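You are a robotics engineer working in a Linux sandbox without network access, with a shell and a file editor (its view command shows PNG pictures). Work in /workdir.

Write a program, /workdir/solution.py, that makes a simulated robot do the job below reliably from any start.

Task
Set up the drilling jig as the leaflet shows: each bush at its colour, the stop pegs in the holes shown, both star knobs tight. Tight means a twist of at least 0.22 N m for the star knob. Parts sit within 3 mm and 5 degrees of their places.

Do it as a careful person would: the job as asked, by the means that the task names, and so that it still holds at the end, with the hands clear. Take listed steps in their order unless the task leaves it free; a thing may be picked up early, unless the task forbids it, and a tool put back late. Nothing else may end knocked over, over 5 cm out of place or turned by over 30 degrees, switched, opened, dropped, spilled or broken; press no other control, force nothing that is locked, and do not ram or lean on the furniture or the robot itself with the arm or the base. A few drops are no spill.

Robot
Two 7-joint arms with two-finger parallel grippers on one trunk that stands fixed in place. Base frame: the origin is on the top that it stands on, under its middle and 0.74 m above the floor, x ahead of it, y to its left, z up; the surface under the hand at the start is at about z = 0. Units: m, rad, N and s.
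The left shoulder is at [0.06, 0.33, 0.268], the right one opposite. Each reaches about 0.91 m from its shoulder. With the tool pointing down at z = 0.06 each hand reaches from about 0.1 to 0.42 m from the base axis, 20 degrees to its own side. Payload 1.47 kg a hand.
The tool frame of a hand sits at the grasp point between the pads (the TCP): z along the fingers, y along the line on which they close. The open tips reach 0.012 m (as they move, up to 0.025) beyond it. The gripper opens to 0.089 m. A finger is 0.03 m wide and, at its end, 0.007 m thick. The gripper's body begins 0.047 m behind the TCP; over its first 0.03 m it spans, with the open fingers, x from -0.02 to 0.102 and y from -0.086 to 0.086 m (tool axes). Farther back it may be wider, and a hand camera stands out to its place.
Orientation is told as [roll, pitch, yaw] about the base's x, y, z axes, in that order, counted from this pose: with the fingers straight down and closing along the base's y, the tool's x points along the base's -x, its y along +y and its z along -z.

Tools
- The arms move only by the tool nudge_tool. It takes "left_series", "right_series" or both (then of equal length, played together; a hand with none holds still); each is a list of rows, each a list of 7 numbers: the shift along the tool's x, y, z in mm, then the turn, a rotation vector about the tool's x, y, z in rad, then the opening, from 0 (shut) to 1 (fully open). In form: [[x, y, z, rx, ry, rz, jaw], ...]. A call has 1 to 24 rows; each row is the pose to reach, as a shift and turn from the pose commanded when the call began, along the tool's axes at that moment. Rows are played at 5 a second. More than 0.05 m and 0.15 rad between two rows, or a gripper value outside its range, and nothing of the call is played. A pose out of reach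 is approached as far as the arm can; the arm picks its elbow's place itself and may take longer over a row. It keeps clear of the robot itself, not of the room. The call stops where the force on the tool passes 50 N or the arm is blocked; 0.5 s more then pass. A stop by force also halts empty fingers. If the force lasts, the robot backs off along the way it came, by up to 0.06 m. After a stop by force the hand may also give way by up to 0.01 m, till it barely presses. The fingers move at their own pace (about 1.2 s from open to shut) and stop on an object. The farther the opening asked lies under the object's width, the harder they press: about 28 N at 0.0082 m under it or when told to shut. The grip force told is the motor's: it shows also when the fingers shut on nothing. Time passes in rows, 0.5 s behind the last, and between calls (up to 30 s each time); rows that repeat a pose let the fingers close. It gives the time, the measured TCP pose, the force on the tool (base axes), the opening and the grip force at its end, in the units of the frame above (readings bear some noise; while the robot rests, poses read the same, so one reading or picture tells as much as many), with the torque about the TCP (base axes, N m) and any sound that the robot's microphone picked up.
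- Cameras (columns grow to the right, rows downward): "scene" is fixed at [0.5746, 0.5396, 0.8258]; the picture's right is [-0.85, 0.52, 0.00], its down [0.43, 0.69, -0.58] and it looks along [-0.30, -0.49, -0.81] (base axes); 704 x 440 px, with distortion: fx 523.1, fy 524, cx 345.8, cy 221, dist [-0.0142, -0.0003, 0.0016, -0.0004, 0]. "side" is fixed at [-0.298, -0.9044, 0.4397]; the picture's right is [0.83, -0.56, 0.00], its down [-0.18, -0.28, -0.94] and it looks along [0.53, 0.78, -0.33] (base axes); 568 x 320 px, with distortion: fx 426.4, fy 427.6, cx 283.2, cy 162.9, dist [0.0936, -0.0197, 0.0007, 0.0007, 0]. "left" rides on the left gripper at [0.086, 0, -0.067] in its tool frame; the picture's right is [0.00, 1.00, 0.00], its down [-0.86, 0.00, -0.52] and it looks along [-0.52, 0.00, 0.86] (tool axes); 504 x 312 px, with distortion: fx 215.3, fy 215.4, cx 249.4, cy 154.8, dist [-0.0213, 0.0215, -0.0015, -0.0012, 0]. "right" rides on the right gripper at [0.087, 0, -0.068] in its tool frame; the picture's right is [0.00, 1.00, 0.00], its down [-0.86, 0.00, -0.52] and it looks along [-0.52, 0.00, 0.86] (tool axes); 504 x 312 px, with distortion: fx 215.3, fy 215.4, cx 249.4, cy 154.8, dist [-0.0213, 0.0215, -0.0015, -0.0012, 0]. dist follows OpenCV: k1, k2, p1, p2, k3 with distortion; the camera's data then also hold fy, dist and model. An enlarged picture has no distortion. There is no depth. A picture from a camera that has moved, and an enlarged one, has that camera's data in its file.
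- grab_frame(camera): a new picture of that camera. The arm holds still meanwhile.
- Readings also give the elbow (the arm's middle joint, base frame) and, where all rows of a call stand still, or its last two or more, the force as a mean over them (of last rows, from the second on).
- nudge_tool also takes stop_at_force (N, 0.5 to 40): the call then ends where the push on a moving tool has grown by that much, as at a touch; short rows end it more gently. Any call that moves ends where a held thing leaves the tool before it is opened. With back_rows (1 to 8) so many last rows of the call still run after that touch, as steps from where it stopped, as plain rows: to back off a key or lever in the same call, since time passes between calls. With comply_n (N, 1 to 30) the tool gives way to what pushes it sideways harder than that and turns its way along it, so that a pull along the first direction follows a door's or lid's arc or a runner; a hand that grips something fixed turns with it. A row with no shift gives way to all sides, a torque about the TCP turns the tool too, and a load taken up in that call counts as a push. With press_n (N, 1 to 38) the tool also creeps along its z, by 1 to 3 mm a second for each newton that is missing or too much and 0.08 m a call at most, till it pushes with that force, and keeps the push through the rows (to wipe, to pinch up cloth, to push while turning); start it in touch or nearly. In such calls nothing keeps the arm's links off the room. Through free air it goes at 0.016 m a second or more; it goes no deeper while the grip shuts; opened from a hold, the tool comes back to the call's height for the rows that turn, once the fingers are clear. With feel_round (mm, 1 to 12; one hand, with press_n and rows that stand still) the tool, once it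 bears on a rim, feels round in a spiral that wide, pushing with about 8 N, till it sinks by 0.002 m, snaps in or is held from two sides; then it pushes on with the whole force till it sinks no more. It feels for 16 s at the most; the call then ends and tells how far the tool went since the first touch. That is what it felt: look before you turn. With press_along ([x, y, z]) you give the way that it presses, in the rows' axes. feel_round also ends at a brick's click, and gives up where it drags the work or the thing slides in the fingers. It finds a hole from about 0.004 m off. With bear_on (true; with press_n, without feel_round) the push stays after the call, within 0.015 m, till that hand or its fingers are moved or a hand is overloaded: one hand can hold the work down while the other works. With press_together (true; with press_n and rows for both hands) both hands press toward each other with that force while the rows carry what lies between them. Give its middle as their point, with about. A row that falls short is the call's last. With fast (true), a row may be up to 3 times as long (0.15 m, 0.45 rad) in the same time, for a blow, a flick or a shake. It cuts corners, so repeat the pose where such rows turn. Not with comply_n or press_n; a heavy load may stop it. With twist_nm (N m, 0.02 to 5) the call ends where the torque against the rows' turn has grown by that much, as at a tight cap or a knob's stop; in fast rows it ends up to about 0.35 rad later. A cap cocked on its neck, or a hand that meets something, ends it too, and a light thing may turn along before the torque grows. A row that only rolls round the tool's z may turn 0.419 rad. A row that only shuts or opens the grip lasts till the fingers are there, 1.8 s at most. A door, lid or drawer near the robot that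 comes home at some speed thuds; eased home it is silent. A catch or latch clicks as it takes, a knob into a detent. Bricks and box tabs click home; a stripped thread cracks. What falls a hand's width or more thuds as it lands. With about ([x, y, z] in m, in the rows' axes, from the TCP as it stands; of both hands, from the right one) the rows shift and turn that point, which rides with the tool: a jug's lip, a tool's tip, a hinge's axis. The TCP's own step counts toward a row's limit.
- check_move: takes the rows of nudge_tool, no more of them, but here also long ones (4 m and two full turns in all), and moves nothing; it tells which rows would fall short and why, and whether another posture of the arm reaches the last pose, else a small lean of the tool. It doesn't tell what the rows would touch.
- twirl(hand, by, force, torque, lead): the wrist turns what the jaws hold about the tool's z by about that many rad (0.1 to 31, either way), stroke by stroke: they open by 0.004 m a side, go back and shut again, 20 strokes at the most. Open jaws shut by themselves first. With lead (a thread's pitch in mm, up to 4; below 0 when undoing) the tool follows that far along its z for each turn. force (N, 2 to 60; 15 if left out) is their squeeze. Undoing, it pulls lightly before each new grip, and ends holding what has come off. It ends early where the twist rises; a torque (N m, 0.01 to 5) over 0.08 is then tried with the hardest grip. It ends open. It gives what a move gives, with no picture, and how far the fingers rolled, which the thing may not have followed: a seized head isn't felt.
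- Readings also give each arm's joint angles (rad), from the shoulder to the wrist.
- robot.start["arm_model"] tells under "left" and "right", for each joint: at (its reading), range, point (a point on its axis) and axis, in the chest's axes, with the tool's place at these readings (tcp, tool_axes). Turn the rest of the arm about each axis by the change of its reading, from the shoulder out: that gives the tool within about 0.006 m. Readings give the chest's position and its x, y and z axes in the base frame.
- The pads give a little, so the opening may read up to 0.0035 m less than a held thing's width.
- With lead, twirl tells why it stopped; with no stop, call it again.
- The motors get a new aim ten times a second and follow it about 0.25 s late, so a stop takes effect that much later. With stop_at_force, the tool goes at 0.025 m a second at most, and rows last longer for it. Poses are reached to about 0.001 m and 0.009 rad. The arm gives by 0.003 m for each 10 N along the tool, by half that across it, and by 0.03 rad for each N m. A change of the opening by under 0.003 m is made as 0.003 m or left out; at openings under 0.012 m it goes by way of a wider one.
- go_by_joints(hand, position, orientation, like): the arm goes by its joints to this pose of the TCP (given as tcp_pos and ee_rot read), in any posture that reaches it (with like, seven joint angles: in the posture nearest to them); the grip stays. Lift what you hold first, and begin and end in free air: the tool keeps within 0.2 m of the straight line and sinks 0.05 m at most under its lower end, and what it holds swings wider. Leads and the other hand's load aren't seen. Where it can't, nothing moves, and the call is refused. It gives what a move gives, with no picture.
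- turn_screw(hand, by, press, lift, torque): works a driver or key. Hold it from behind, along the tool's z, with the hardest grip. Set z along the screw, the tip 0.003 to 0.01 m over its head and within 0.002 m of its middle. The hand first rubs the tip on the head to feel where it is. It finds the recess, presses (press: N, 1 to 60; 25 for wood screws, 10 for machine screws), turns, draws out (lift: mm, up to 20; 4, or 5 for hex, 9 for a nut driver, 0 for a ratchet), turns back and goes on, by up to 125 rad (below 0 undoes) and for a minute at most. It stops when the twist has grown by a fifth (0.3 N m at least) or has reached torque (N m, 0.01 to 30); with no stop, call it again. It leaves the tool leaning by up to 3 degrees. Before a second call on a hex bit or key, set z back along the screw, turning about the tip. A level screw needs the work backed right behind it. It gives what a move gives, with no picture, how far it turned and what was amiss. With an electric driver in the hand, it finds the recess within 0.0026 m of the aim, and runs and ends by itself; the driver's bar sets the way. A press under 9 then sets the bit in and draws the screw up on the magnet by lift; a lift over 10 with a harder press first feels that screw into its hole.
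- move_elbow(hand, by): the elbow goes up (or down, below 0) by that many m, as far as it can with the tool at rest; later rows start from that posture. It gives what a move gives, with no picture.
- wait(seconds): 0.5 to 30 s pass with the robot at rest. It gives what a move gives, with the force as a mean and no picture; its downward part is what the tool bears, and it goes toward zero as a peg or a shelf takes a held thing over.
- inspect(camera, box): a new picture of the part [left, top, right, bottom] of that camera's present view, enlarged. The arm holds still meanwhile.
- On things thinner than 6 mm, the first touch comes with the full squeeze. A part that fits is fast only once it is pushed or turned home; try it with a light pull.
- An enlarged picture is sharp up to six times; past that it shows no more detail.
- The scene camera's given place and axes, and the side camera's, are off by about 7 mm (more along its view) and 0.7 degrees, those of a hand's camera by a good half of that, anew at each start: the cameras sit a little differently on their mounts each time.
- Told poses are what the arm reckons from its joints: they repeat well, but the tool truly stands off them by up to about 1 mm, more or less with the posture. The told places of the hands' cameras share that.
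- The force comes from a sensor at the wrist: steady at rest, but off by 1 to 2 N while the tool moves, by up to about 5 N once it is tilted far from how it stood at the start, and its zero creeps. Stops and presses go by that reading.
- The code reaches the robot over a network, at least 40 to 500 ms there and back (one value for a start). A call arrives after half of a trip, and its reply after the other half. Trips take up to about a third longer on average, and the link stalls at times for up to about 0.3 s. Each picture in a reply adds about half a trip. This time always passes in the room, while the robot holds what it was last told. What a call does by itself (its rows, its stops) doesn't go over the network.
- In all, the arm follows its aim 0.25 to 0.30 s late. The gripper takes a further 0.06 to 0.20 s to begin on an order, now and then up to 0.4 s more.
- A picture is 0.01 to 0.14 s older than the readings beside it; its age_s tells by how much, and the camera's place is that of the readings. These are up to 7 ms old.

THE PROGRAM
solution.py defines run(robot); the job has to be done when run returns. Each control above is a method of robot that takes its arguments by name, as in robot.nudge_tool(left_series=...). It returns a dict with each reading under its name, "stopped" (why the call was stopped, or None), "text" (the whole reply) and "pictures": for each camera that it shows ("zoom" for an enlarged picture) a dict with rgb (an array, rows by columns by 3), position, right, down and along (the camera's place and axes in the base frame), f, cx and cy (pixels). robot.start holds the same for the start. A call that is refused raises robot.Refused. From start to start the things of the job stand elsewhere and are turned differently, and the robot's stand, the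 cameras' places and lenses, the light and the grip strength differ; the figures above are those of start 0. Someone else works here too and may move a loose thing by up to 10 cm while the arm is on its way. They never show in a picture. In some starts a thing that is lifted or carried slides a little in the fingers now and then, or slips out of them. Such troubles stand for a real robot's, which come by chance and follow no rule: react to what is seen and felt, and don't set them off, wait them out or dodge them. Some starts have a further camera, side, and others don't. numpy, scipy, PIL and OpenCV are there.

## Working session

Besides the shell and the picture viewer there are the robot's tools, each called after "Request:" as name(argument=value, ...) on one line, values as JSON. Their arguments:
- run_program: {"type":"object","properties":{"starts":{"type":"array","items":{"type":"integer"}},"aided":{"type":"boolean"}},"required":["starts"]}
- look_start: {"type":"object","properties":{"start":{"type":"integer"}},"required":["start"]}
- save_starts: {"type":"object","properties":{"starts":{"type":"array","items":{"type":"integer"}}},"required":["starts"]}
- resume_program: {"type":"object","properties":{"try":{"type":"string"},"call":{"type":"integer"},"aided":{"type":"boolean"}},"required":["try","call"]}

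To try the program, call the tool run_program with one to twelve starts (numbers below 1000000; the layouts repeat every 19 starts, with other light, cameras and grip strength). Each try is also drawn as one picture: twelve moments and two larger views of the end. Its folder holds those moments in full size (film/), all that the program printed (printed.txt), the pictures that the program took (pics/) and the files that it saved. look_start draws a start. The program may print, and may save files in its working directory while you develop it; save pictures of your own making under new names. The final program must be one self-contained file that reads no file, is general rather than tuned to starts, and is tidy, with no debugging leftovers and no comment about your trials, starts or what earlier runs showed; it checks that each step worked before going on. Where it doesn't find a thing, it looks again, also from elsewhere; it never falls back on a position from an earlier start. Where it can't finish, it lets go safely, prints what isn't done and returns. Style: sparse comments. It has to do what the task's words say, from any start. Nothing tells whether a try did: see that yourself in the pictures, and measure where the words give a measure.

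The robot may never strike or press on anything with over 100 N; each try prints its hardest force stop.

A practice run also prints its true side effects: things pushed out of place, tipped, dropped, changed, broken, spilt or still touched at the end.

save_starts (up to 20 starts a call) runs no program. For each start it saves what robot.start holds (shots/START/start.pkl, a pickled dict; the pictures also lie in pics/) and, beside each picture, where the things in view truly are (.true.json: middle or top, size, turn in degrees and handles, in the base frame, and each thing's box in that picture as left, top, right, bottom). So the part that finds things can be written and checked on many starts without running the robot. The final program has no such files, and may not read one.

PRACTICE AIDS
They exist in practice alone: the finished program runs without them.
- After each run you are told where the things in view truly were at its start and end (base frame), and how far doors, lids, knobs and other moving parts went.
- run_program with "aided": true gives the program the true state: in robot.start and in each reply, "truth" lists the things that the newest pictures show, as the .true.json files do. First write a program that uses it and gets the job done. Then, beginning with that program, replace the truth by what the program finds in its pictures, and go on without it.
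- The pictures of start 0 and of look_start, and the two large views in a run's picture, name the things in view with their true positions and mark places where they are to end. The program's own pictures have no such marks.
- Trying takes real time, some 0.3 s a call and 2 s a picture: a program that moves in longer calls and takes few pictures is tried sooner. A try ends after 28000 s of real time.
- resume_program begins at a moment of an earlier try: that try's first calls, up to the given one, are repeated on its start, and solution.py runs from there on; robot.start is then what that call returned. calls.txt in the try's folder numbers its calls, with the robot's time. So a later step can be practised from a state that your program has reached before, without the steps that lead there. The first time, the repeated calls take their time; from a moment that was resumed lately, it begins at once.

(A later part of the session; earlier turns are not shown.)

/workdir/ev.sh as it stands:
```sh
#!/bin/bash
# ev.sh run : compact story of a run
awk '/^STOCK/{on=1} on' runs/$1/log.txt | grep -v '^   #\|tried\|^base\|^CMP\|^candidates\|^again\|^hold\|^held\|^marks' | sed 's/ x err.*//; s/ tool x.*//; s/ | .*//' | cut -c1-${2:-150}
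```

Request:
run_program(starts=[191,207,199,201,210,213,218,223], aided=true)

```text
start 191: the program ran to its end; ended at 1709 s after 1120 calls; force stops 0; side effects: none; picture: runs/026_start191/film.png
truly, at the start (base frame, m): pinned fence middle [0.361, -0.116, 0.009], turned 104.0 degrees; red drill bush middle [0.216, -0.32, 0.013], turned -106.0 degrees; yellow drill bush middle [0.209, -0.175, 0.013], turned 61.0 degrees; green drill bush middle [0.393, -0.382, 0.01], turned 76.0 degrees; blue drill bush middle [0.24, -0.226, 0.013], turned -179.0 degrees; guide bar middle [0.298, 0.298, 0.027], turned -91.0 degrees; riser block middle [0.16, 0.258, 0.015], turned 119.0 degrees; wide washer middle [0.215, 0.392, 0.023], turned -84.0 degrees; brass stop peg middle [0.2, -0.492, 0.016], turned -174.0 degrees; riser block middle [0.112, 0.012, 0.015], turned 78.0 degrees; wide washer middle [0.22, 0.344, 0.023], turned -84.0 degrees; brass stop peg middle [0.227, -0.448, 0.016], turned -68.0 degrees; star knob middle [0.104, -0.116, 0.013], turned 169.0 degrees; star knob middle [0.117, -0.404, 0.013], turned 89.0 degrees; leaflet middle [0.519, -0.024, 0.133], turned -88.0 degrees; bar rest middle [0.298, 0.298, 0.01], turned -91.0 degrees
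truly, at the end (base frame, m): pinned fence middle [0.287, 0.0, 0.024], turned -90.0 degrees; red drill bush middle [0.265, 0.054, 0.062], turned -166.0 degrees; yellow drill bush middle [0.265, 0.018, 0.062], turned -114.0 degrees; green drill bush middle [0.265, -0.018, 0.062], turned 149.0 degrees; blue drill bush middle [0.265, -0.054, 0.062], turned -134.0 degrees; guide bar middle [0.265, 0.0, 0.055], turned -90.0 degrees; riser block middle [0.265, 0.1, 0.033], turned 90.0 degrees; wide washer middle [0.265, -0.1, 0.063], turned 159.0 degrees; brass stop peg middle [0.213, -0.04, 0.02], turned -106.0 degrees; riser block middle [0.265, -0.1, 0.033], turned 90.0 degrees; wide washer middle [0.264, 0.1, 0.063], turned 4.0 degrees; brass stop peg middle [0.213, 0.08, 0.02], turned 138.0 degrees; star knob middle [0.265, 0.1, 0.084], turned 134.0 degrees; star knob middle [0.257, -0.191, 0.013], turned -92.0 degrees
Trying again: dropped for practice.
Trying again: dropped for practice.
Trying again: dropped for practice.
Trying again: dropped for practice.
Trying again: dropped for practice.
Trying again: no grip on the star knob can be reached.
Trying again: no grip on the star knob can be reached.
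Trying again: no grip on the star knob can be reached.
Trying again: the star knob had to be drawn into the open.
Trying again: no grip on the star knob can be reached.
Trying again: no grip on the star knob can be reached.
Trying again: no grip on the star knob can be reached.
Trying again: the star knob had to be drawn into the open.
Trying again: no grip on the star knob can be reached.
Trying again: no grip on the star knob can be reached.
Trying again: no grip on the star knob can be reached.
Trying again: dropped for practice.
The jig is set up.

start 207: the program ran to its end; ended at 527 s after 363 calls; force stops 0; side effects: none; picture: runs/026_start207/film.png
truly, at the start (base frame, m): pinned fence middle [0.484, -0.054, 0.009], turned 96.0 degrees; red drill bush middle [0.352, -0.15, 0.013], turned -176.0 degrees; yellow drill bush middle [0.241, 0.019, 0.013], turned 31.0 degrees; green drill bush middle [0.398, -0.175, 0.022], turned -90.0 degrees; blue drill bush middle [0.317, -0.01, 0.013], turned -159.0 degrees; guide bar middle [0.417, 0.406, 0.027], turned -64.0 degrees; riser block middle [0.462, 0.172, 0.015], turned 176.0 degrees; wide washer middle [0.194, 0.532, 0.023], turned -59.0 degrees; brass stop peg middle [0.246, -0.244, 0.016], turned -39.0 degrees; riser block middle [0.146, 0.16, 0.015], turned 131.0 degrees; wide washer middle [0.219, 0.491, 0.023], turned -59.0 degrees; brass stop peg middle [0.335, -0.249, 0.016], turned 129.0 degrees; star knob middle [0.145, 0.067, 0.013], turned 106.0 degrees; star knob middle [0.174, -0.161, 0.013], turned -15.0 degrees; bush holder middle [0.422, -0.155, 0.011], turned -90.0 degrees; leaflet middle [0.609, 0.102, 0.133], turned -91.0 degrees
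truly, at the end (base frame, m): pinned fence middle [0.387, 0.15, 0.024], turned -90.0 degrees; red drill bush middle [0.352, -0.15, 0.013], turned -176.0 degrees; yellow drill bush middle [0.241, 0.019, 0.013], turned 31.0 degrees; green drill bush middle [0.398, -0.175, 0.022], turned -90.0 degrees; blue drill bush middle [0.317, -0.01, 0.013], turned -159.0 degrees; guide bar middle [0.483, 0.314, 0.007], turned -85.0 degrees; riser block middle [0.365, 0.251, 0.033], turned 22.0 degrees; wide washer middle [0.194, 0.532, 0.023], turned -59.0 degrees; brass stop peg middle [0.246, -0.244, 0.016], turned -39.0 degrees; riser block middle [0.365, 0.051, 0.033], turned -90.0 degrees; wide washer middle [0.219, 0.491, 0.023], turned -59.0 degrees; brass stop peg middle [0.335, -0.249, 0.016], turned 129.0 degrees; star knob middle [0.145, 0.067, 0.013], turned 106.0 degrees; star knob middle [0.174, -0.161, 0.013], turned -15.0 degrees
Trying again: dropped for practice.
Trying again: no grip on the guide bar can be reached.
Trying again: no grip on the guide bar can be reached.
Trying again: no grip on the guide bar can be reached.
Trying again: the guide bar had to be drawn into the open.
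Trying again: no grip on the guide bar can be reached.
Trying again: no grip on the guide bar can be reached.
Trying again: no grip on the guide bar can be reached.
Trying again: the guide bar had to be drawn into the open.
Trying again: no grip on the guide bar can be reached.
Trying again: no grip on the guide bar can be reached.
Trying again: no grip on the guide bar can be reached.
Stopped: the guide bar could not be put in its place.
Not done: guide bar, washer, washer, star knob, star knob, red bush, yellow bush, green bush, blue bush, stop peg, stop peg

start 199: the program ran to its end; ended at 5814 s after 3139 calls; force stops 0; side effects: none; picture: runs/026_start199/film.png
truly, at the start (base frame, m): pinned fence middle [0.35, -0.205, 0.028], turned -90.0 degrees; red drill bush middle [0.298, -0.185, 0.022], turned -90.0 degrees; yellow drill bush middle [0.35, -0.011, 0.013], turned 166.0 degrees; green drill bush middle [0.493, -0.222, 0.013], turned -99.0 degrees; blue drill bush middle [0.476, -0.15, 0.013], turned -48.0 degrees; guide bar middle [0.29, 0.363, 0.027], turned -80.0 degrees; riser block middle [0.109, 0.074, 0.015], turned 4.0 degrees; wide washer middle [0.155, 0.368, 0.023], turned -73.0 degrees; brass stop peg middle [0.159, -0.29, 0.016], turned -94.0 degrees; riser block middle [0.135, 0.247, 0.015], turned -36.0 degrees; wide washer middle [0.169, 0.322, 0.023], turned -73.0 degrees; brass stop peg middle [0.24, -0.198, 0.016], turned 117.0 degrees; star knob middle [0.219, -0.121, 0.013], turned 94.0 degrees; star knob middle [0.158, -0.244, 0.013], turned 180.0 degrees; leaflet middle [0.486, 0.13, 0.133], turned -89.0 degrees; bush holder middle [0.322, -0.205, 0.011], turned -90.0 degrees
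truly, at the end (base frame, m): pinned fence middle [0.377, -0.065, 0.018], turned -90.0 degrees; red drill bush middle [0.266, 0.154, 0.062], turned -25.0 degrees; yellow drill bush middle [0.266, 0.117, 0.062], turned -92.0 degrees; green drill bush middle [0.265, 0.082, 0.062], turned -35.0 degrees; blue drill bush middle [0.265, 0.046, 0.062], turned 135.0 degrees; guide bar middle [0.265, 0.1, 0.055], turned -90.0 degrees; riser block middle [0.265, 0.0, 0.033], turned 90.0 degrees; wide washer middle [0.265, 0.2, 0.063], turned -150.0 degrees; brass stop peg middle [0.213, 0.06, 0.02], turned 123.0 degrees; riser block middle [0.265, 0.2, 0.033], turned -180.0 degrees; wide washer middle [0.168, 0.33, 0.022], turned -51.0 degrees; brass stop peg middle [0.213, 0.18, 0.02], turned -84.0 degrees; star knob middle [0.265, 0.2, 0.084], turned 135.0 degrees; star knob middle [0.265, 0.0, 0.084], turned 74.0 degrees
Trying again: dropped for practice.
Trying again: no grip on the fence can be reached.
Trying again: no grip on the fence can be reached.
Trying again: dropped for practice.
Trying again: dropped for practice.
Trying again: dropped for practice.
Trying again: no grip on the washer can be reached.
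Trying again: no grip on the washer can be reached.
Trying again: no grip on the washer can be reached.
Trying again: dropped for practice.
Trying again: the blue bush could not be lifted.
Trying again: dropped for practice.
Trying again: the left arm was stopped on its way: stopped (left hand): the held thing left the tool; the commanded pose is now the measured one.
The jig is set up.

start 201: the program ran to its end; ended at 2106 s after 1515 calls; force stops 0; side effects: none; picture: runs/026_start201/film.png
truly, at the start (base frame, m): pinned fence middle [0.196, -0.267, 0.019], turned 136.0 degrees; red drill bush middle [0.582, -0.347, 0.013], turned -73.0 degrees; yellow drill bush middle [0.461, -0.161, 0.013], turned 34.0 degrees; green drill bush middle [0.398, -0.375, 0.022], turned -90.0 degrees; blue drill bush middle [0.398, -0.295, 0.022], turned -90.0 degrees; guide bar middle [0.448, 0.26, 0.027], turned -73.0 degrees; riser block middle [0.146, 0.205, 0.015], turned 99.0 degrees; brass stop peg middle [0.607, -0.406, 0.016], turned -13.0 degrees; riser block middle [0.241, 0.002, 0.015], turned 3.0 degrees; wide washer middle [0.314, 0.29, 0.023], turned -107.0 degrees; brass stop peg middle [0.552, -0.446, 0.016], turned 147.0 degrees; star knob middle [0.224, -0.169, 0.013], turned 18.0 degrees; star knob middle [0.329, -0.362, 0.013], turned -148.0 degrees; leaflet middle [0.597, -0.102, 0.133], turned -91.0 degrees; bush holder middle [0.422, -0.355, 0.011], turned -90.0 degrees; bar rest middle [0.448, 0.26, 0.01], turned -73.0 degrees
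truly, at the end (base frame, m): pinned fence middle [0.387, -0.05, 0.024], turned -90.0 degrees; red drill bush middle [0.365, 0.004, 0.062], turned 106.0 degrees; yellow drill bush middle [0.365, -0.032, 0.062], turned 4.0 degrees; green drill bush middle [0.365, -0.068, 0.062], turned 0.0 degrees; blue drill bush middle [0.365, -0.104, 0.062], turned -20.0 degrees; guide bar middle [0.365, -0.05, 0.055], turned -90.0 degrees; riser block middle [0.366, -0.15, 0.033], turned 0.0 degrees; brass stop peg middle [0.587, -0.294, 0.011], turned -75.0 degrees; riser block middle [0.366, 0.05, 0.033], turned -90.0 degrees; wide washer middle [0.365, 0.05, 0.063], turned -22.0 degrees; brass stop peg middle [0.313, 0.03, 0.02], turned 179.0 degrees; star knob middle [0.365, 0.05, 0.084], turned -46.0 degrees; star knob middle [0.365, -0.15, 0.084], turned 134.0 degrees
Trying again: dropped for practice.
Trying again: the left arm was stopped on its way: stopped (left hand): the held thing left the tool; the commanded pose is now the measured one.
Trying again: dropped for practice.
Trying again: dropped for practice.
Trying again: the washer could not be lifted.
Trying again: the washer could not be lifted.
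Trying again: the washer could not be lifted.
Trying again: dropped for practice.
Trying again: dropped for practice.
Trying again: dropped for practice.
Trying again: dropped for practice.
Trying again: the right arm was stopped on its way: stopped in row 6 (right hand): the held thing left the tool; the commanded pose is now the measured one.
The jig is set up.

start 210: the program ran to its end; ended at 1465 s after 1107 calls; force stops 0; side effects: none; picture: runs/026_start210/film.png
truly, at the start (base frame, m): pinned fence middle [0.361, -0.116, 0.009], turned 104.0 degrees; red drill bush middle [0.216, -0.32, 0.013], turned -106.0 degrees; yellow drill bush middle [0.209, -0.175, 0.013], turned 61.0 degrees; green drill bush middle [0.393, -0.382, 0.01], turned 76.0 degrees; blue drill bush middle [0.24, -0.226, 0.013], turned -179.0 degrees; guide bar middle [0.298, 0.298, 0.027], turned -91.0 degrees; riser block middle [0.16, 0.258, 0.015], turned 119.0 degrees; wide washer middle [0.215, 0.392, 0.023], turned -84.0 degrees; brass stop peg middle [0.2, -0.492, 0.016], turned -174.0 degrees; riser block middle [0.112, 0.012, 0.015], turned 78.0 degrees; wide washer middle [0.22, 0.344, 0.023], turned -84.0 degrees; brass stop peg middle [0.227, -0.448, 0.016], turned -68.0 degrees; star knob middle [0.104, -0.116, 0.013], turned 169.0 degrees; star knob middle [0.117, -0.404, 0.013], turned 89.0 degrees; leaflet middle [0.519, -0.024, 0.133], turned -88.0 degrees; bush holder middle [0.322, -0.305, 0.011], turned -90.0 degrees
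truly, at the end (base frame, m): pinned fence middle [0.287, 0.0, 0.024], turned 90.0 degrees; red drill bush middle [0.265, 0.054, 0.062], turned -166.0 degrees; yellow drill bush middle [0.265, 0.018, 0.062], turned 46.0 degrees; green drill bush middle [0.265, -0.018, 0.062], turned 150.0 degrees; blue drill bush middle [0.265, -0.054, 0.062], turned -84.0 degrees; guide bar middle [0.265, 0.0, 0.055], turned -90.0 degrees; riser block middle [0.265, -0.1, 0.033], turned 90.0 degrees; wide washer middle [0.265, -0.099, 0.063], turned -159.0 degrees; brass stop peg middle [0.213, -0.04, 0.02], turned -150.0 degrees; riser block middle [0.265, 0.101, 0.033], turned -2.0 degrees; wide washer middle [0.265, 0.1, 0.063], turned 2.0 degrees; brass stop peg middle [0.213, 0.08, 0.02], turned 139.0 degrees; star knob middle [0.265, 0.1, 0.084], turned 15.0 degrees; star knob middle [0.265, -0.1, 0.084], turned 134.0 degrees
Trying again: dropped for practice.
Trying again: the guide bar could not be lifted.
Trying again: dropped for practice.
Trying again: no grip on the guide bar can be reached.
Trying again: no grip on the guide bar can be reached.
Trying again: no grip on the guide bar can be reached.
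Trying again: the guide bar had to be drawn into the open.
Trying again: dropped for practice.
Trying again: dropped for practice.
Trying again: the left arm was stopped on its way: stopped (left hand): the held thing left the tool; the commanded pose is now the measured one.
Trying again: dropped for practice.
The jig is set up.

start 213: the program ran to its end; ended at 1613 s after 1224 calls; force stops 0; side effects: none; picture: runs/026_start213/film.png
truly, at the start (base frame, m): pinned fence middle [0.236, -0.424, 0.019], turned -86.0 degrees; red drill bush middle [0.514, -0.281, 0.013], turned 153.0 degrees; yellow drill bush middle [0.398, -0.196, 0.022], turned 117.0 degrees; green drill bush middle [0.398, -0.275, 0.022], turned -90.0 degrees; blue drill bush middle [0.482, -0.178, 0.013], turned 72.0 degrees; guide bar middle [0.437, 0.304, 0.027], turned -84.0 degrees; riser block middle [0.298, 0.442, 0.015], turned 164.0 degrees; wide washer middle [0.288, 0.333, 0.023], turned -107.0 degrees; brass stop peg middle [0.539, -0.425, 0.016], turned 8.0 degrees; riser block middle [0.138, 0.051, 0.015], turned -70.0 degrees; wide washer middle [0.275, 0.287, 0.023], turned -107.0 degrees; brass stop peg middle [0.569, -0.325, 0.016], turned 87.0 degrees; star knob middle [0.241, -0.142, 0.013], turned -128.0 degrees; star knob middle [0.252, -0.224, 0.013], turned -59.0 degrees; bush holder middle [0.422, -0.255, 0.011], turned -90.0 degrees; leaflet middle [0.62, 0.022, 0.133], turned -93.0 degrees
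truly, at the end (base frame, m): pinned fence middle [0.387, 0.05, 0.024], turned -90.0 degrees; red drill bush middle [0.365, 0.105, 0.062], turned -132.0 degrees; yellow drill bush middle [0.365, 0.069, 0.062], turned 177.0 degrees; green drill bush middle [0.365, 0.033, 0.062], turned 105.0 degrees; blue drill bush middle [0.365, -0.004, 0.062], turned 163.0 degrees; guide bar middle [0.365, 0.05, 0.055], turned -90.0 degrees; riser block middle [0.366, -0.05, 0.033], turned -180.0 degrees; wide washer middle [0.365, -0.05, 0.063], turned -157.0 degrees; brass stop peg middle [0.313, 0.01, 0.02], turned -1.0 degrees; riser block middle [0.365, 0.15, 0.033], turned 180.0 degrees; wide washer middle [0.365, 0.15, 0.063], turned -91.0 degrees; brass stop peg middle [0.313, 0.13, 0.02], turned -80.0 degrees; star knob middle [0.365, 0.15, 0.084], turned -166.0 degrees; star knob middle [0.365, -0.05, 0.084], turned -45.0 degrees
Trying again: dropped for practice.
Trying again: dropped for practice.
Trying again: the riser block is no longer where it was.
Trying again: the riser block is no longer where it was.
Trying again: the riser block is no longer where it was.
Trying again: the riser block is no longer where it was.
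Trying again: dropped for practice.
Trying again: dropped for practice.
Trying again: dropped for practice.
Trying again: dropped for practice.
Trying again: no grip on the green bush can be reached.
Trying again: no grip on the green bush can be reached.
Trying again: the green bush had to be drawn into the open.
Trying again: no grip on the green bush can be reached.
Trying again: no grip on the green bush can be reached.
Trying again: the green bush had to be drawn into the open.
Trying again: dropped for practice.
The jig is set up.

start 218: the program ran to its end; ended at 1536 s after 1150 calls; force stops 0; side effects: none; picture: runs/026_start218/film.png
truly, at the start (base frame, m): pinned fence middle [0.35, -0.205, 0.028], turned -90.0 degrees; red drill bush middle [0.298, -0.185, 0.022], turned -90.0 degrees; yellow drill bush middle [0.35, -0.011, 0.013], turned 166.0 degrees; green drill bush middle [0.493, -0.222, 0.013], turned -99.0 degrees; blue drill bush middle [0.476, -0.15, 0.013], turned -48.0 degrees; guide bar middle [0.29, 0.363, 0.027], turned -80.0 degrees; riser block middle [0.109, 0.074, 0.015], turned 4.0 degrees; wide washer middle [0.155, 0.368, 0.023], turned -73.0 degrees; brass stop peg middle [0.159, -0.29, 0.016], turned -94.0 degrees; riser block middle [0.135, 0.247, 0.015], turned -36.0 degrees; wide washer middle [0.169, 0.322, 0.023], turned -73.0 degrees; brass stop peg middle [0.24, -0.198, 0.016], turned 117.0 degrees; star knob middle [0.219, -0.121, 0.013], turned 94.0 degrees; star knob middle [0.158, -0.244, 0.013], turned 180.0 degrees; leaflet middle [0.486, 0.13, 0.133], turned -89.0 degrees; bush holder middle [0.322, -0.205, 0.011], turned -90.0 degrees
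truly, at the end (base frame, m): pinned fence middle [0.287, 0.1, 0.024], turned -90.0 degrees; red drill bush middle [0.265, 0.154, 0.062], turned -45.0 degrees; yellow drill bush middle [0.265, 0.118, 0.062], turned -104.0 degrees; green drill bush middle [0.265, 0.082, 0.062], turned -38.0 degrees; blue drill bush middle [0.265, 0.046, 0.062], turned 132.0 degrees; guide bar middle [0.265, 0.1, 0.055], turned -90.0 degrees; riser block middle [0.265, 0.2, 0.033], turned 90.0 degrees; wide washer middle [0.265, 0.2, 0.063], turned 179.0 degrees; brass stop peg middle [0.213, 0.06, 0.02], turned 2.0 degrees; riser block middle [0.265, 0.0, 0.033], turned 0.0 degrees; wide washer middle [0.265, 0.0, 0.063], turned -142.0 degrees; brass stop peg middle [0.213, 0.18, 0.02], turned 119.0 degrees; star knob middle [0.265, 0.2, 0.084], turned 74.0 degrees; star knob middle [0.265, 0.0, 0.084], turned 74.0 degrees
Trying again: dropped for practice.
Trying again: dropped for practice.
Trying again: no grip on the washer can be reached.
Trying again: no grip on the washer can be reached.
Trying again: the washer had to be drawn into the open.
Trying again: the washer could not be lifted.
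Trying again: the fingers missed the washer.
Trying again: no grip on the washer can be reached.
Trying again: the washer had to be drawn into the open.
Trying again: no grip on the washer can be reached.
Trying again: no grip on the washer can be reached.
Trying again: the washer had to be drawn into the open.
Trying again: dropped for practice.
Trying again: dropped for practice.
The jig is set up.

start 223: the program ran to its end; ended at 1435 s after 945 calls; force stops 0; side effects: none; picture: runs/026_start223/film.png
truly, at the start (base frame, m): pinned fence middle [0.539, -0.254, 0.022], turned -154.0 degrees; red drill bush middle [0.411, -0.214, 0.022], turned -91.0 degrees; yellow drill bush middle [0.288, -0.187, 0.013], turned 173.0 degrees; green drill bush middle [0.41, -0.254, 0.022], turned -91.0 degrees; blue drill bush middle [0.458, -0.035, 0.013], turned -15.0 degrees; guide bar middle [0.407, 0.313, 0.027], turned -73.0 degrees; riser block middle [0.237, 0.09, 0.015], turned -30.0 degrees; wide washer middle [0.16, 0.377, 0.023], turned -55.0 degrees; brass stop peg middle [0.409, -0.294, 0.024], turned -91.0 degrees; riser block middle [0.279, 0.266, 0.015], turned 7.0 degrees; wide washer middle [0.187, 0.337, 0.023], turned -55.0 degrees; brass stop peg middle [0.221, -0.282, 0.016], turned 140.0 degrees; star knob middle [0.183, -0.206, 0.013], turned 98.0 degrees; star knob middle [0.302, -0.294, 0.013], turned 141.0 degrees; leaflet middle [0.619, 0.053, 0.133], turned -91.0 degrees; bush holder middle [0.435, -0.235, 0.011], turned -91.0 degrees
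truly, at the end (base frame, m): pinned fence middle [0.387, 0.05, 0.024], turned -90.0 degrees; red drill bush middle [0.366, 0.105, 0.062], turned -74.0 degrees; yellow drill bush middle [0.366, 0.068, 0.062], turned -143.0 degrees; green drill bush middle [0.366, 0.032, 0.062], turned -77.0 degrees; blue drill bush middle [0.366, -0.003, 0.062], turned 30.0 degrees; guide bar middle [0.365, 0.05, 0.055], turned -90.0 degrees; riser block middle [0.365, 0.15, 0.033], turned 180.0 degrees; brass stop peg middle [0.313, 0.01, 0.02], turned -105.0 degrees; riser block middle [0.365, -0.049, 0.033], turned -89.0 degrees; wide washer middle [0.365, 0.15, 0.063], turned -23.0 degrees; brass stop peg middle [0.313, 0.13, 0.02], turned -24.0 degrees; star knob middle [0.365, -0.05, 0.084], turned -106.0 degrees; star knob middle [0.365, 0.15, 0.084], turned 134.0 degrees
Trying again: dropped for practice.
Trying again: dropped for practice.
Trying again: dropped for practice.
Trying again: dropped for practice.
Trying again: dropped for practice.
The jig is set up.
```

```bash
cd /workdir && for s in 191 207 199 201 210 213 218 223; do echo == $s; grep -c EXCEPTION runs/026_start$s/log.txt; grep "RESULT FAILED" runs/026_start$s/log.txt; tail -1 runs/026_start$s/log.txt; done; ./ev.sh 026_start207 170
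```

```text
== 191
0
RESULT FAILED knob the star knob could not be put in its place
real time 2721.374410390854 cpu 170.916434542
== 207
0
RESULT FAILED bar the guide bar could not be put in its place
real time 486.54371523857117 cpu 65.050323094
== 199
0
RESULT FAILED fence a fence was not found
RESULT FAILED washer a washer was not found
real time 5463.918704748154 cpu 922.412702675
== 201
0
RESULT FAILED peg a stop peg was not found
real time 2830.263258934021 cpu 265.240875875
== 210
0
real time 2075.397395849228 cpu 133.034606769
== 213
0
real time 2662.237986087799 cpu 157.847069145
== 218
0
real time 2402.2656190395355 cpu 131.19668491
== 223
0
real time 2249.237566947937 cpu 114.828088108
STOCK [(-42, 80), (-42, -40)] []
STEP fence (32, 0, 5) 0
plans fence 4 6.07 l g2.00 lean1.70 gap32 r0.523 tw-0.8
meeting 0.86 [-0.751  0.201  0.548] [ 0.177 -0.458  0.656]
>> probe fence [-0.155 -0.001  0.019] depth 13.0
>> in fence [-0.055  0.099  0.519] 0.0
>> seen fence 0.81 0.61 [-0.063 -0.079 -0.566] 0.1 0.0
RESULT ok fence
STEP riser (10, 100, 18.0) 0
plans riser 32 0.24 l g0.00 lean0.00 gap50 r0.431 tw-1.3
>> probe riser [ 0.654 -0.433  0.081] depth 54.9
>> in riser [ 0.454 -0.333  0.081] 0.1
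>> seen riser 0.86 0.45 [-0.163  0.072 -0.359] 0.8 -0.0
RESULT ok riser
STEP riser (10, -100, 18.0) 0
plans riser 16 0.19 r g0.00 lean0.00 gap50 r0.498 tw0.9
>> probe riser [-0.051 -0.379 -0.494] depth 55.5
>> in riser [-0.251 -0.479 -0.494] -0.5
>> seen riser 0.9 0.42 [ 0.026 -0.064 -0.08 ] 0.3 0.4
RESULT ok riser
STEP bar (10, 0, 48) 0
plans bar 8 0.06 l g0.00 lean0.00 gap52 r0.364 tw-1.3
DROPPED bar from [394.966 300.899 155.466] [-0.204 -0.979 -0.   ]
TROUBLE dropped for practice
STEP bar (10, 0, 48) 1
FOUND bar 0.95 [482.758 312.824   7.   ] tilt 0 yaw 5
      truth [([483.0, 314.0, 7.0], 0)]
plans bar 0 
TROUBLE no grip on the guide bar can be reached
STEP bar (10, 0, 48) 2
FOUND bar 0.93 [482.957 313.351   7.   ] tilt 0 yaw 5
      truth [([483.0, 314.0, 7.0], 0)]
plans bar 0 
TROUBLE no grip on the guide bar can be reached
STEP bar (10, 0, 48) 3
FOUND bar 0.94 [482.791 313.252   7.   ] tilt 0 yaw 5
      truth [([483.0, 314.0, 7.0], 0)]
plans bar 0 
TROUBLE no grip on the guide bar can be reached
STEP bar (10, 0, 48) 4
FOUND bar 0.94 [482.915 312.951   7.   ] tilt 0 yaw 5
      truth [([483.0, 314.0, 7.0], 0)]
TROUBLE the guide bar had to be drawn into the open
STEP bar (10, 0, 48) 5
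FOUND bar 0.93 [482.491 313.077   7.   ] tilt 0 yaw 5
      truth [([483.0, 314.0, 7.0], 0)]
plans bar 0 
TROUBLE no grip on the guide bar can be reached
STEP bar (10, 0, 48) 6
FOUND bar 0.93 [483.107 313.082   7.   ] tilt 0 yaw 5
      truth [([483.0, 314.0, 7.0], 0)]
plans bar 0 
TROUBLE no grip on the guide bar can be reached
STEP bar (10, 0, 48) 7
FOUND bar 0.93 [482.762 313.029   7.   ] tilt 0 yaw 5
      truth [([483.0, 314.0, 7.0], 0)]
plans bar 0 
TROUBLE no grip on the guide bar can be reached
STEP bar (10, 0, 48) 8
FOUND bar 0.93 [482.547 313.09    7.   ] tilt 0 yaw 5
      truth [([483.0, 314.0, 7.0], 0)]
TROUBLE the guide bar had to be drawn into the open
STEP bar (10, 0, 48) 9
FOUND bar 0.93 [482.686 313.027   7.   ] tilt 0 yaw 5
      truth [([483.0, 314.0, 7.0], 0)]
plans bar 0 
TROUBLE no grip on the guide bar can be reached
STEP bar (10, 0, 48) 10
FOUND bar 0.93 [482.679 312.972   7.   ] tilt 0 yaw 5
      truth [([483.0, 314.0, 7.0], 0)]
plans bar 0 
TROUBLE no grip on the guide bar can be reached
STEP bar (10, 0, 48) 11
FOUND bar 0.93 [482.815 313.122   7.   ] tilt 0 yaw 5
      truth [([483.0, 314.0, 7.0], 0)]
plans bar 0 
TROUBLE no grip on the guide bar can be reached
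RESULT FAILED bar the guide bar could not be put in its place
STOPPED the guide bar could not be put in its place
real time 486.54371523857117 cpu 65.050323094
```

```bash
cd /workdir && ./ev.sh 026_start191 170 | grep -v "^>> \(probe\|in\|seen\|pressed\)" | sed -n 1,150p
```

```text
STOCK [(-42, 80), (-42, -40)] []
STEP fence (32, 0, 5) 0
plans fence 18 3.94 r g0.42 lean1.57 gap38 r0.366 tw1.3
DROPPED low fence 17
TROUBLE dropped for practice
STEP fence (32, 0, 5) 1
FOUND fence 0.97 [ 364.379 -116.832    9.   ] tilt 90 yaw -77
      truth [([358.0, -118.0, 9.0], 90)]
plans fence 18 3.94 r g0.42 lean1.57 gap38 r0.363 tw1.3
meeting 0.9 [-0.054 -0.645  0.135] [-0.187  0.17   0.014]
RESULT ok fence
STEP riser (10, 100, 18.0) 0
plans riser 12 0.46 l g0.40 lean0.00 gap50 r0.323 tw1.2
DROPPED low riser 56
TROUBLE dropped for practice
STEP riser (10, 100, 18.0) 1
FOUND riser 0.67 [89.35 -4.3  18.  ] tilt 90 yaw 168
      truth [([160.0, 258.0, 15.0], 0), ([90.0, -4.0, 18.0], 90)]
plans riser 12 1.47 l g0.90 lean0.45 gap50 r0.128 tw-0.4
RESULT ok riser
STEP riser (10, -100, 18.0) 0
plans riser 6 4.13 l g0.45 lean1.90 gap50 r0.343 tw1.2
meeting 0.67 [ 0.284  0.062 -0.441] [ 0.61   0.354 -0.266]
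RESULT ok riser
STEP bar (10, 0, 48) 0
plans bar 12 0.06 l g0.00 lean0.00 gap52 r0.240 tw-1.5
DROPPED bar from [281.774 150.182 160.596] [-0.109 -0.994 -0.   ]
TROUBLE dropped for practice
STEP bar (10, 0, 48) 1
FOUND bar 0.89 [363.999 188.798   7.   ] tilt 180 yaw -165
      truth []
plans bar 36 3.79 l g0.12 lean3.14 gap52 r0.352 tw-0.8
meeting 0.81 [0.026 0.221 0.237] [-0.001 -0.081 -0.622]
   !! refused go_by_joints go_by_joints was refused: it found no way there; nothing moved
>> set down [ 0.339 -0.184 -1.018]
STEP bar (10, 0, 48) 2
plans bar 10 0.06 l g0.00 lean0.00 gap52 r0.344 tw1.5
RESULT ok bar
STEP washer (10, 100, 62.0) 0
plans washer 35 0.91 r g0.23 lean0.00 gap38 r0.696 tw-1.1
RESULT ok washer
STEP washer (10, -100, 62.0) 0
plans washer 34 1.04 l g0.53 lean0.15 gap38 r0.177 tw0.4
DROPPED washer from [247.418 133.84  166.326] [ 0.075 -0.997 -0.   ]
TROUBLE dropped for practice
STEP washer (10, -100, 62.0) 1
FOUND washer 0.93 [144.718 139.719   1.25 ] tilt 0 yaw 0
      truth [([145.0, 140.0, 1.0], 180), ([264.0, 100.0, 63.0], 0)]
plans washer 10 0.89 r g0.80 lean0.00 gap38 r0.477 tw0.2
RESULT ok washer
STEP knob (10, 100, 64.5) 0
plans knob 24 0.01 l g0.00 lean0.00 gap49 r0.449 tw0.2
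RESULT ok knob
STEP knob (10, -100, 64.5) 0
plans knob 1 3.36 r g1.53 lean0.45 gap49 r0.108 tw0.3
DROPPED knob from [ 248.772 -148.286  142.874] [ 0.316  0.949 -0.   ]
TROUBLE dropped for practice
STEP knob (10, -100, 64.5) 1
FOUND knob 0.89 [ 256.323 -191.334   18.5  ] tilt 0 yaw 28
      truth [([265.0, 100.0, 84.0], 0), ([257.0, -191.0, 13.0], 0)]
plans knob 0 
TROUBLE no grip on the star knob can be reached
STEP knob (10, -100, 64.5) 2
FOUND knob 0.83 [ 256.27  -191.233   18.5  ] tilt 0 yaw 28
      truth [([265.0, 100.0, 84.0], 0), ([257.0, -191.0, 13.0], 0)]
plans knob 0 
TROUBLE no grip on the star knob can be reached
STEP knob (10, -100, 64.5) 3
FOUND knob 0.87 [ 256.375 -191.257   18.5  ] tilt 0 yaw 27
      truth [([265.0, 100.0, 84.0], 0), ([257.0, -191.0, 13.0], 0)]
plans knob 0 
TROUBLE no grip on the star knob can be reached
STEP knob (10, -100, 64.5) 4
FOUND knob 0.91 [ 256.453 -191.145   18.5  ] tilt 0 yaw 28
      truth [([265.0, 100.0, 84.0], 0), ([257.0, -191.0, 13.0], 0)]
TROUBLE the star knob had to be drawn into the open
STEP knob (10, -100, 64.5) 5
FOUND knob 0.82 [ 256.582 -191.367   18.5  ] tilt 0 yaw 28
      truth [([265.0, 100.0, 84.0], 0), ([257.0, -191.0, 13.0], 0)]
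plans knob 0 
TROUBLE no grip on the star knob can be reached
STEP knob (10, -100, 64.5) 6
FOUND knob 0.92 [ 256.289 -191.272   18.5  ] tilt 0 yaw 28
      truth [([265.0, 100.0, 84.0], 0), ([257.0, -191.0, 13.0], 0)]
plans knob 0 
TROUBLE no grip on the star knob can be reached
STEP knob (10, -100, 64.5) 7
FOUND knob 0.92 [ 256.436 -191.406   18.5  ] tilt 0 yaw 28
      truth [([265.0, 100.0, 84.0], 0), ([257.0, -191.0, 13.0], 0)]
plans knob 0 
TROUBLE no grip on the star knob can be reached
STEP knob (10, -100, 64.5) 8
FOUND knob 0.91 [ 256.457 -191.261   18.5  ] tilt 0 yaw 28
      truth [([265.0, 100.0, 84.0], 0), ([257.0, -191.0, 13.0], 0)]
TROUBLE the star knob had to be drawn into the open
STEP knob (10, -100, 64.5) 9
FOUND knob 0.87 [ 256.352 -191.373   18.5  ] tilt 0 yaw 27
      truth [([265.0, 100.0, 84.0], 0), ([257.0, -191.0, 13.0], 0)]
plans knob 0 
TROUBLE no grip on the star knob can be reached
STEP knob (10, -100, 64.5) 10
FOUND knob 0.84 [ 256.502 -191.306   18.5  ] tilt 0 yaw 28
      truth [([265.0, 100.0, 84.0], 0), ([257.0, -191.0, 13.0], 0)]
plans knob 0 
TROUBLE no grip on the star knob can be reached
STEP knob (10, -100, 64.5) 11
FOUND knob 0.9 [ 256.208 -191.333   18.5  ] tilt 0 yaw 28
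      truth [([265.0, 100.0, 84.0], 0), ([257.0, -191.0, 13.0], 0)]
plans knob 0 
TROUBLE no grip on the star knob can be reached
RESULT FAILED knob the star knob could not be put in its place
STEP red (0, 54, 0.5) 0
plans red 28 0.71 l g0.23 lean0.00 gap36 r0.671 tw1.3
RESULT ok red
STEP yellow (0, 18, 0.5) 0
plans yellow 8 0.03 r g0.00 lean0.00 gap36 r0.214 tw-0.8
STEP yellow (0, 18, 0.5) 1
plans yellow 18 0.19 l g0.00 lean0.00 gap36 r0.534 tw0.8
DROPPED yellow from [ 221.572 -126.727  141.693] [ 0.288  0.958 -0.   ]
TROUBLE dropped for practice
STEP yellow (0, 18, 0.5) 2
FOUND yellow 0.64 [ 221.845 -184.612    6.3  ] tilt 180 yaw 180
      truth [([222.0, -184.0, 13.0], 180)]
plans yellow 84 3.81 r g0.00 lean3.14 gap30 r0.217 tw-1.0
meeting 0.68 [ 0.324 -0.013  0.116] [-1.47   0.01  -1.092]
RESULT ok yellow
STEP green (0, -18, 0.5) 0
plans green 22 3.63 r g1.80 lean0.90 gap36 r0.352 tw0.1
>> set down [ 0.157 -0.366  0.276]
STEP green (0, -18, 0.5) 1
plans green 6 0.02 r g0.00 lean0.00 gap36 r0.403 tw0.1
RESULT ok green
STEP blue (0, -54, 0.5) 0
plans blue 16 0.33 l g0.00 lean0.00 gap36 r0.585 tw-0.8
RESULT ok blue
STEP peg (-42, 80, 4) 0
plans peg 6 0.33 r g0.23 lean0.00 gap36 r0.213 tw0.1
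RESULT ok peg
STEP peg (-42, -40, 4) 0
plans peg 6 0.03 r g0.00 lean0.00 gap36 r0.214 tw0.1
RESULT ok peg
real time 2721.374410390854 cpu 170.916434542
```

```bash
cd /workdir && ./ev.sh 026_start199 170 | grep -v "^>> \(probe\|in\|seen\|pressed\)" | sed -n 1,75p; grep -n "STEP\|RESULT" runs/026_start199/log.txt | head -30
```

```text
STOCK [(-42, 80), (-42, -40)] []
STEP fence (32, 0, 5) 0
plans fence 16 0.18 r g0.00 lean0.00 gap32 r0.316 tw1.2
DROPPED fence from [322.713 -71.699 170.384] [-0.205  0.979 -0.   ]
TROUBLE dropped for practice
STEP fence (32, 0, 5) 1
FOUND fence 0.6 [380.029 -68.591   9.646] tilt 90 yaw 94
      truth [([376.0, -70.0, 18.0], 128)]
plans fence 0 
TROUBLE no grip on the fence can be reached
STEP fence (32, 0, 5) 2
FOUND fence 0.61 [379.778 -69.671   9.   ] tilt 90 yaw 94
      truth [([376.0, -70.0, 18.0], 128)]
plans fence 0 
TROUBLE no grip on the fence can be reached
STEP fence (32, 0, 5) 3
   !! refused go_by_joints go_by_joints was refused: it found no way there; nothing moved
FOUND holder 0.9 [ 322.549 -204.868   11.   ] tilt 0 yaw 0
      truth [([322.0, -205.0, 11.0], 0)]
FOUND bar 0.72 [298.284 326.585  27.   ] tilt 0 yaw 10
      truth [([290.0, 363.0, 27.0], 0)]
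FOUND knob 0.88 [ 218.623 -121.401   18.5  ] tilt 0 yaw 34
      truth [([219.0, -121.0, 13.0], 0), ([158.0, -244.0, 13.0], 0)]
FOUND washer 0.92 [155.7   368.335  23.25 ] tilt 0 yaw 0
      truth [([155.0, 368.0, 23.0], 0), ([169.0, 322.0, 23.0], 0)]
FOUND washer 0.93 [169.36  321.968  23.25 ] tilt 0 yaw 0
      truth [([155.0, 368.0, 23.0], 0), ([169.0, 322.0, 23.0], 0)]
FOUND riser 0.86 [109.362  73.341  15.   ] tilt 0 yaw 4
      truth [([109.0, 74.0, 15.0], 0), ([135.0, 247.0, 15.0], 0)]
FOUND riser 0.8 [135.869 245.665  15.   ] tilt 0 yaw 54
      truth [([109.0, 74.0, 15.0], 0), ([135.0, 247.0, 15.0], 0)]
FOUND red 0.91 [ 297.842 -184.956   28.7  ] tilt 0 yaw 0
      truth [([298.0, -185.0, 22.0], 0)]
FOUND yellow 0.88 [350.551 -10.521  20.2  ] tilt 0 yaw 0
      truth [([350.0, -11.0, 13.0], 0)]
FOUND green 0.84 [ 493.536 -221.597   20.2  ] tilt 0 yaw 0
      truth [([493.0, -222.0, 13.0], 0)]
FOUND blue 0.93 [ 475.996 -149.452   20.2  ] tilt 0 yaw 0
      truth [([476.0, -150.0, 13.0], 0)]
FOUND knob 0.79 [ 158.603 -243.702   18.5  ] tilt 0 yaw 59
      truth [([219.0, -121.0, 13.0], 0), ([158.0, -244.0, 13.0], 0)]
FOUND peg 0.89 [ 159.205 -289.22    22.95 ] tilt 0 yaw 0
      truth [([159.0, -290.0, 16.0], 0), ([240.0, -198.0, 16.0], 0)]
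FOUND peg 0.78 [ 240.608 -197.212   22.95 ] tilt 0 yaw 0
      truth [([159.0, -290.0, 16.0], 0), ([240.0, -198.0, 16.0], 0)]
   !! refused go_by_joints go_by_joints was refused: it found no way there; nothing moved
RESULT FAILED fence a fence was not found
STEP riser (10, 100, 18.0) 0
plans riser 10 1.46 l g0.90 lean0.45 gap50 r0.119 tw0.2
DROPPED riser from [124.068 241.331 148.633] [ 0.958 -0.285 -0.   ]
TROUBLE dropped for practice
STEP riser (10, 100, 18.0) 1
FOUND riser 0.64 [142.267 250.909  18.   ] tilt 90 yaw 116
      truth [([109.0, 74.0, 15.0], 0), ([141.0, 251.0, 18.0], 90)]
plans riser 3 4.85 l g0.45 lean1.90 gap44 r0.136 tw-0.3
meeting 0.62 [ 0.051  0.092 -0.094] [ 0.543 -0.131 -0.463]
RESULT ok riser
STEP riser (10, -100, 18.0) 0
plans riser 8 0.07 l g0.00 lean0.00 gap50 r0.261 tw-1.7
RESULT ok riser
STEP bar (10, 0, 48) 0
plans bar 12 0.03 l g0.00 lean0.00 gap52 r0.238 tw-1.4
DROPPED low bar 60
TROUBLE dropped for practice
STEP bar (10, 0, 48) 1
FOUND bar 0.8 [285.394 411.528  27.   ] tilt 0 yaw 14
      truth [([283.0, 411.0, 25.0], 5)]
plans bar 8 0.07 l g0.00 lean0.00 gap52 r0.240 tw-1.7
RESULT ok bar
STEP washer (10, 100, 62.0) 0
plans washer 14 2.08 l g1.13 lean0.45 gap38 r0.112 tw0.1
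DROPPED low washer 48
TROUBLE dropped for practice
STEP washer (10, 100, 62.0) 1
FOUND washer 0.56 [165.47  327.467  16.026] tilt 47 yaw 96
274:STEP fence (32, 0, 5) 0
296:STEP fence (32, 0, 5) 1
592:STEP fence (32, 0, 5) 2
932:STEP fence (32, 0, 5) 3
1827:RESULT FAILED fence a fence was not found
1829:STEP riser (10, 100, 18.0) 0
1853:STEP riser (10, 100, 18.0) 1
1935:RESULT ok riser
1936:STEP riser (10, -100, 18.0) 0
1979:RESULT ok riser
1980:STEP bar (10, 0, 48) 0
2002:STEP bar (10, 0, 48) 1
2060:RESULT ok bar
2061:STEP washer (10, 100, 62.0) 0
2083:STEP washer (10, 100, 62.0) 1
2463:STEP washer (10, 100, 62.0) 2
3551:RESULT ok washer
3552:STEP washer (10, -100, 62.0) 0
5518:STEP washer (10, -100, 62.0) 1
6459:STEP washer (10, -100, 62.0) 2
8666:RESULT FAILED washer a washer was not found
8668:STEP knob (10, 100, 64.5) 0
8692:STEP knob (10, 100, 64.5) 1
8767:STEP knob (10, 100, 64.5) 2
8804:RESULT ok knob
8805:STEP knob (10, -100, 64.5) 0
8831:STEP knob (10, -100, 64.5) 1
8868:RESULT ok knob
8869:STEP red (0, 54, 0.5) 0
8946:RESULT ok red
```

```bash
cd /workdir && ./ev.sh 026_start201 170 | grep -v "^>> \(probe\|in\|seen\|pressed\)" | sed -n 1,120p
```

```text
STOCK [(-42, 80), (-42, -40)] []
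STEP fence (32, 0, 5) 0
plans fence 12 1.58 r g1.16 lean0.30 gap32 r0.163 tw-1.0
DROPPED low fence 44
TROUBLE dropped for practice
STEP fence (32, 0, 5) 1
FOUND fence 0.89 [ 209.368 -278.744   25.178] tilt 0 yaw 45
      truth [([210.0, -279.0, 19.0], 0)]
plans fence 18 1.33 r g1.00 lean0.30 gap32 r0.161 tw-1.1
RESULT ok fence
STEP riser (10, 100, 18.0) 0
plans riser 12 0.04 l g0.00 lean0.00 gap50 r0.376 tw1.1
RESULT ok riser
STEP riser (10, -100, 18.0) 0
plans riser 31 1.20 l g0.60 lean0.30 gap50 r0.156 tw-0.4
TROUBLE the left arm was stopped on its way: stopped (left hand): the held thing left the tool; the commanded pose is now the measured one
STEP riser (10, -100, 18.0) 1
FOUND riser 0.7 [140.76 194.98  18.  ] tilt 90 yaw 164
      truth [([140.0, 195.0, 18.0], 90), ([365.0, 50.0, 33.0], 0)]
plans riser 25 4.12 l g0.45 lean1.90 gap50 r0.175 tw0.7
meeting 0.45 [ 1.354 -0.266  1.114] [ 1.563  0.526 -1.831]
RESULT ok riser
STEP bar (10, 0, 48) 0
plans bar 14 0.11 l g0.00 lean0.00 gap52 r0.395 tw-1.1
DROPPED low bar 32
TROUBLE dropped for practice
STEP bar (10, 0, 48) 1
FOUND bar 0.92 [448.164 259.982  27.   ] tilt 0 yaw 16
      truth [([447.0, 260.0, 27.0], 0)]
plans bar 14 0.12 l g0.00 lean0.00 gap52 r0.394 tw-1.1
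RESULT ok bar
STEP washer (10, 100, 62.0) 0
plans washer 12 0.11 l g0.00 lean0.00 gap38 r0.257 tw-0.1
DROPPED low washer 39
TROUBLE dropped for practice
STEP washer (10, 100, 62.0) 1
FOUND washer 0.88 [322.304 310.072  13.25 ] tilt 0 yaw 0
      truth [([328.0, 336.0, 23.0], 0), ([322.0, 310.0, 13.0], 0)]
plans washer 12 1.32 l g0.80 lean0.00 gap38 r0.263 tw1.1
TROUBLE the washer could not be lifted
STEP washer (10, 100, 62.0) 2
FOUND washer 0.88 [325.51  307.583  13.25 ] tilt 0 yaw 0
      truth [([333.0, 333.0, 23.0], 0), ([325.0, 308.0, 13.0], 0)]
plans washer 12 1.34 l g0.80 lean0.00 gap38 r0.266 tw1.4
TROUBLE the washer could not be lifted
STEP washer (10, 100, 62.0) 3
FOUND washer 0.88 [329.661 307.067  13.25 ] tilt 0 yaw 0
      truth [([333.0, 334.0, 23.0], 0), ([329.0, 307.0, 13.0], 0)]
plans washer 10 1.34 l g0.80 lean0.00 gap38 r0.271 tw1.4
TROUBLE the washer could not be lifted
STEP washer (10, 100, 62.0) 4
FOUND washer 0.89 [333.633 305.493  13.25 ] tilt 0 yaw 0
      truth [([338.0, 333.0, 23.0], 0), ([333.0, 305.0, 13.0], 0)]
plans washer 6 1.64 l g1.03 lean0.00 gap38 r0.271 tw-2.0
RESULT ok washer
STEP washer (10, -100, 62.0) 0
plans washer 24 0.34 l g0.00 lean0.00 gap38 r0.268 tw-0.0
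STEP washer (10, -100, 62.0) 1
plans washer 24 0.34 l g0.00 lean0.00 gap38 r0.277 tw-0.0
DROPPED washer from [355.49   17.8   152.259] [ 0.059 -0.998 -0.   ]
TROUBLE dropped for practice
STEP washer (10, -100, 62.0) 2
FOUND washer 0.95 [357.532  13.549  63.25 ] tilt 0 yaw 0
      truth [([357.0, 14.0, 63.0], 0), ([365.0, 49.0, 63.0], 0)]
plans washer 12 1.32 r g0.80 lean0.00 gap38 r0.454 tw-0.1
RESULT ok washer
STEP knob (10, 100, 64.5) 0
plans knob 24 0.08 r g0.00 lean0.00 gap49 r0.230 tw-0.5
DROPPED knob from [ 243.52  -137.98   166.918] [ 0.542  0.84  -0.   ]
TROUBLE dropped for practice
STEP knob (10, 100, 64.5) 1
FOUND knob 0.66 [ 218.541 -218.228   17.948] tilt 90 yaw 17
      truth [([217.0, -212.0, 17.0], 90), ([329.0, -362.0, 13.0], 0)]
plans knob 8 3.90 r g0.12 lean1.57 gap32 r0.212 tw1.2
meeting 0.74 [0.113 1.027 0.136] [-1.616  1.087 -1.171]
>> set down [0.12  0.338 0.944]
STEP knob (10, 100, 64.5) 2
plans knob 24 0.01 l g0.00 lean0.00 gap49 r0.340 tw0.1
RESULT ok knob
STEP knob (10, -100, 64.5) 0
plans knob 148 0.01 r g0.00 lean0.00 gap49 r0.270 tw-0.4
DROPPED low knob 44
TROUBLE dropped for practice
STEP knob (10, -100, 64.5) 1
FOUND knob 0.69 [ 305.485 -432.111    6.5  ] tilt 180 yaw 167
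      truth [([365.0, 50.0, 84.0], 0), ([305.0, -432.0, 13.0], 180)]
plans knob 46 3.50 r g0.00 lean3.14 gap32 r0.266 tw0.2
meeting 0.76 [ 0.17  -1.361 -0.472] [-0.333  0.859 -0.761]
RESULT ok knob
STEP red (0, 54, 0.5) 0
plans red 28 1.39 r g0.60 lean0.30 gap36 r0.522 tw-1.5
RESULT ok red
STEP yellow (0, 18, 0.5) 0
plans yellow 12 0.07 r g0.00 lean0.00 gap36 r0.435 tw1.4
RESULT ok yellow
STEP green (0, -18, 0.5) 0
plans green 8 0.38 r g0.00 lean0.00 gap36 r0.341 tw-0.1
RESULT ok green
STEP blue (0, -54, 0.5) 0
plans blue 16 0.39 r g0.00 lean0.00 gap36 r0.340 tw-0.1
RESULT ok blue
STEP peg (-42, 80, 4) 0
plans peg 20 0.47 r g0.00 lean0.00 gap36 r0.553 tw-0.1
DROPPED peg from [ 577.379 -361.122  140.006] [-0.56   0.829 -0.   ]
TROUBLE dropped for practice
STEP peg (-42, 80, 4) 1
FOUND peg 0.65 [ 560.932 -413.579   10.928] tilt 91 yaw 14
      truth [([567.0, -412.0, 11.0], 90), ([551.0, -454.0, 16.0], 0)]
plans peg 13 3.80 r g0.12 lean1.57 gap30 r0.533 tw0.4
TROUBLE the right arm was stopped on its way: stopped in row 6 (right hand): the held thing left the tool; the commanded pose is now the measured one
STEP peg (-42, 80, 4) 2
plans peg 28 0.39 r g0.23 lean0.00 gap36 r0.498 tw-0.0
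STEP peg (-42, 80, 4) 3
plans peg 28 0.39 r g0.23 lean0.00 gap36 r0.499 tw0.3
RESULT ok peg
STEP peg (-42, -40, 4) 0
FOUND holder 0.96 [ 422.035 -354.586   11.   ] tilt 0 yaw 0
      truth [([422.0, -355.0, 11.0], 0)]
RESULT FAILED peg a stop peg was not found
real time 2830.263258934021 cpu 265.240875875
```

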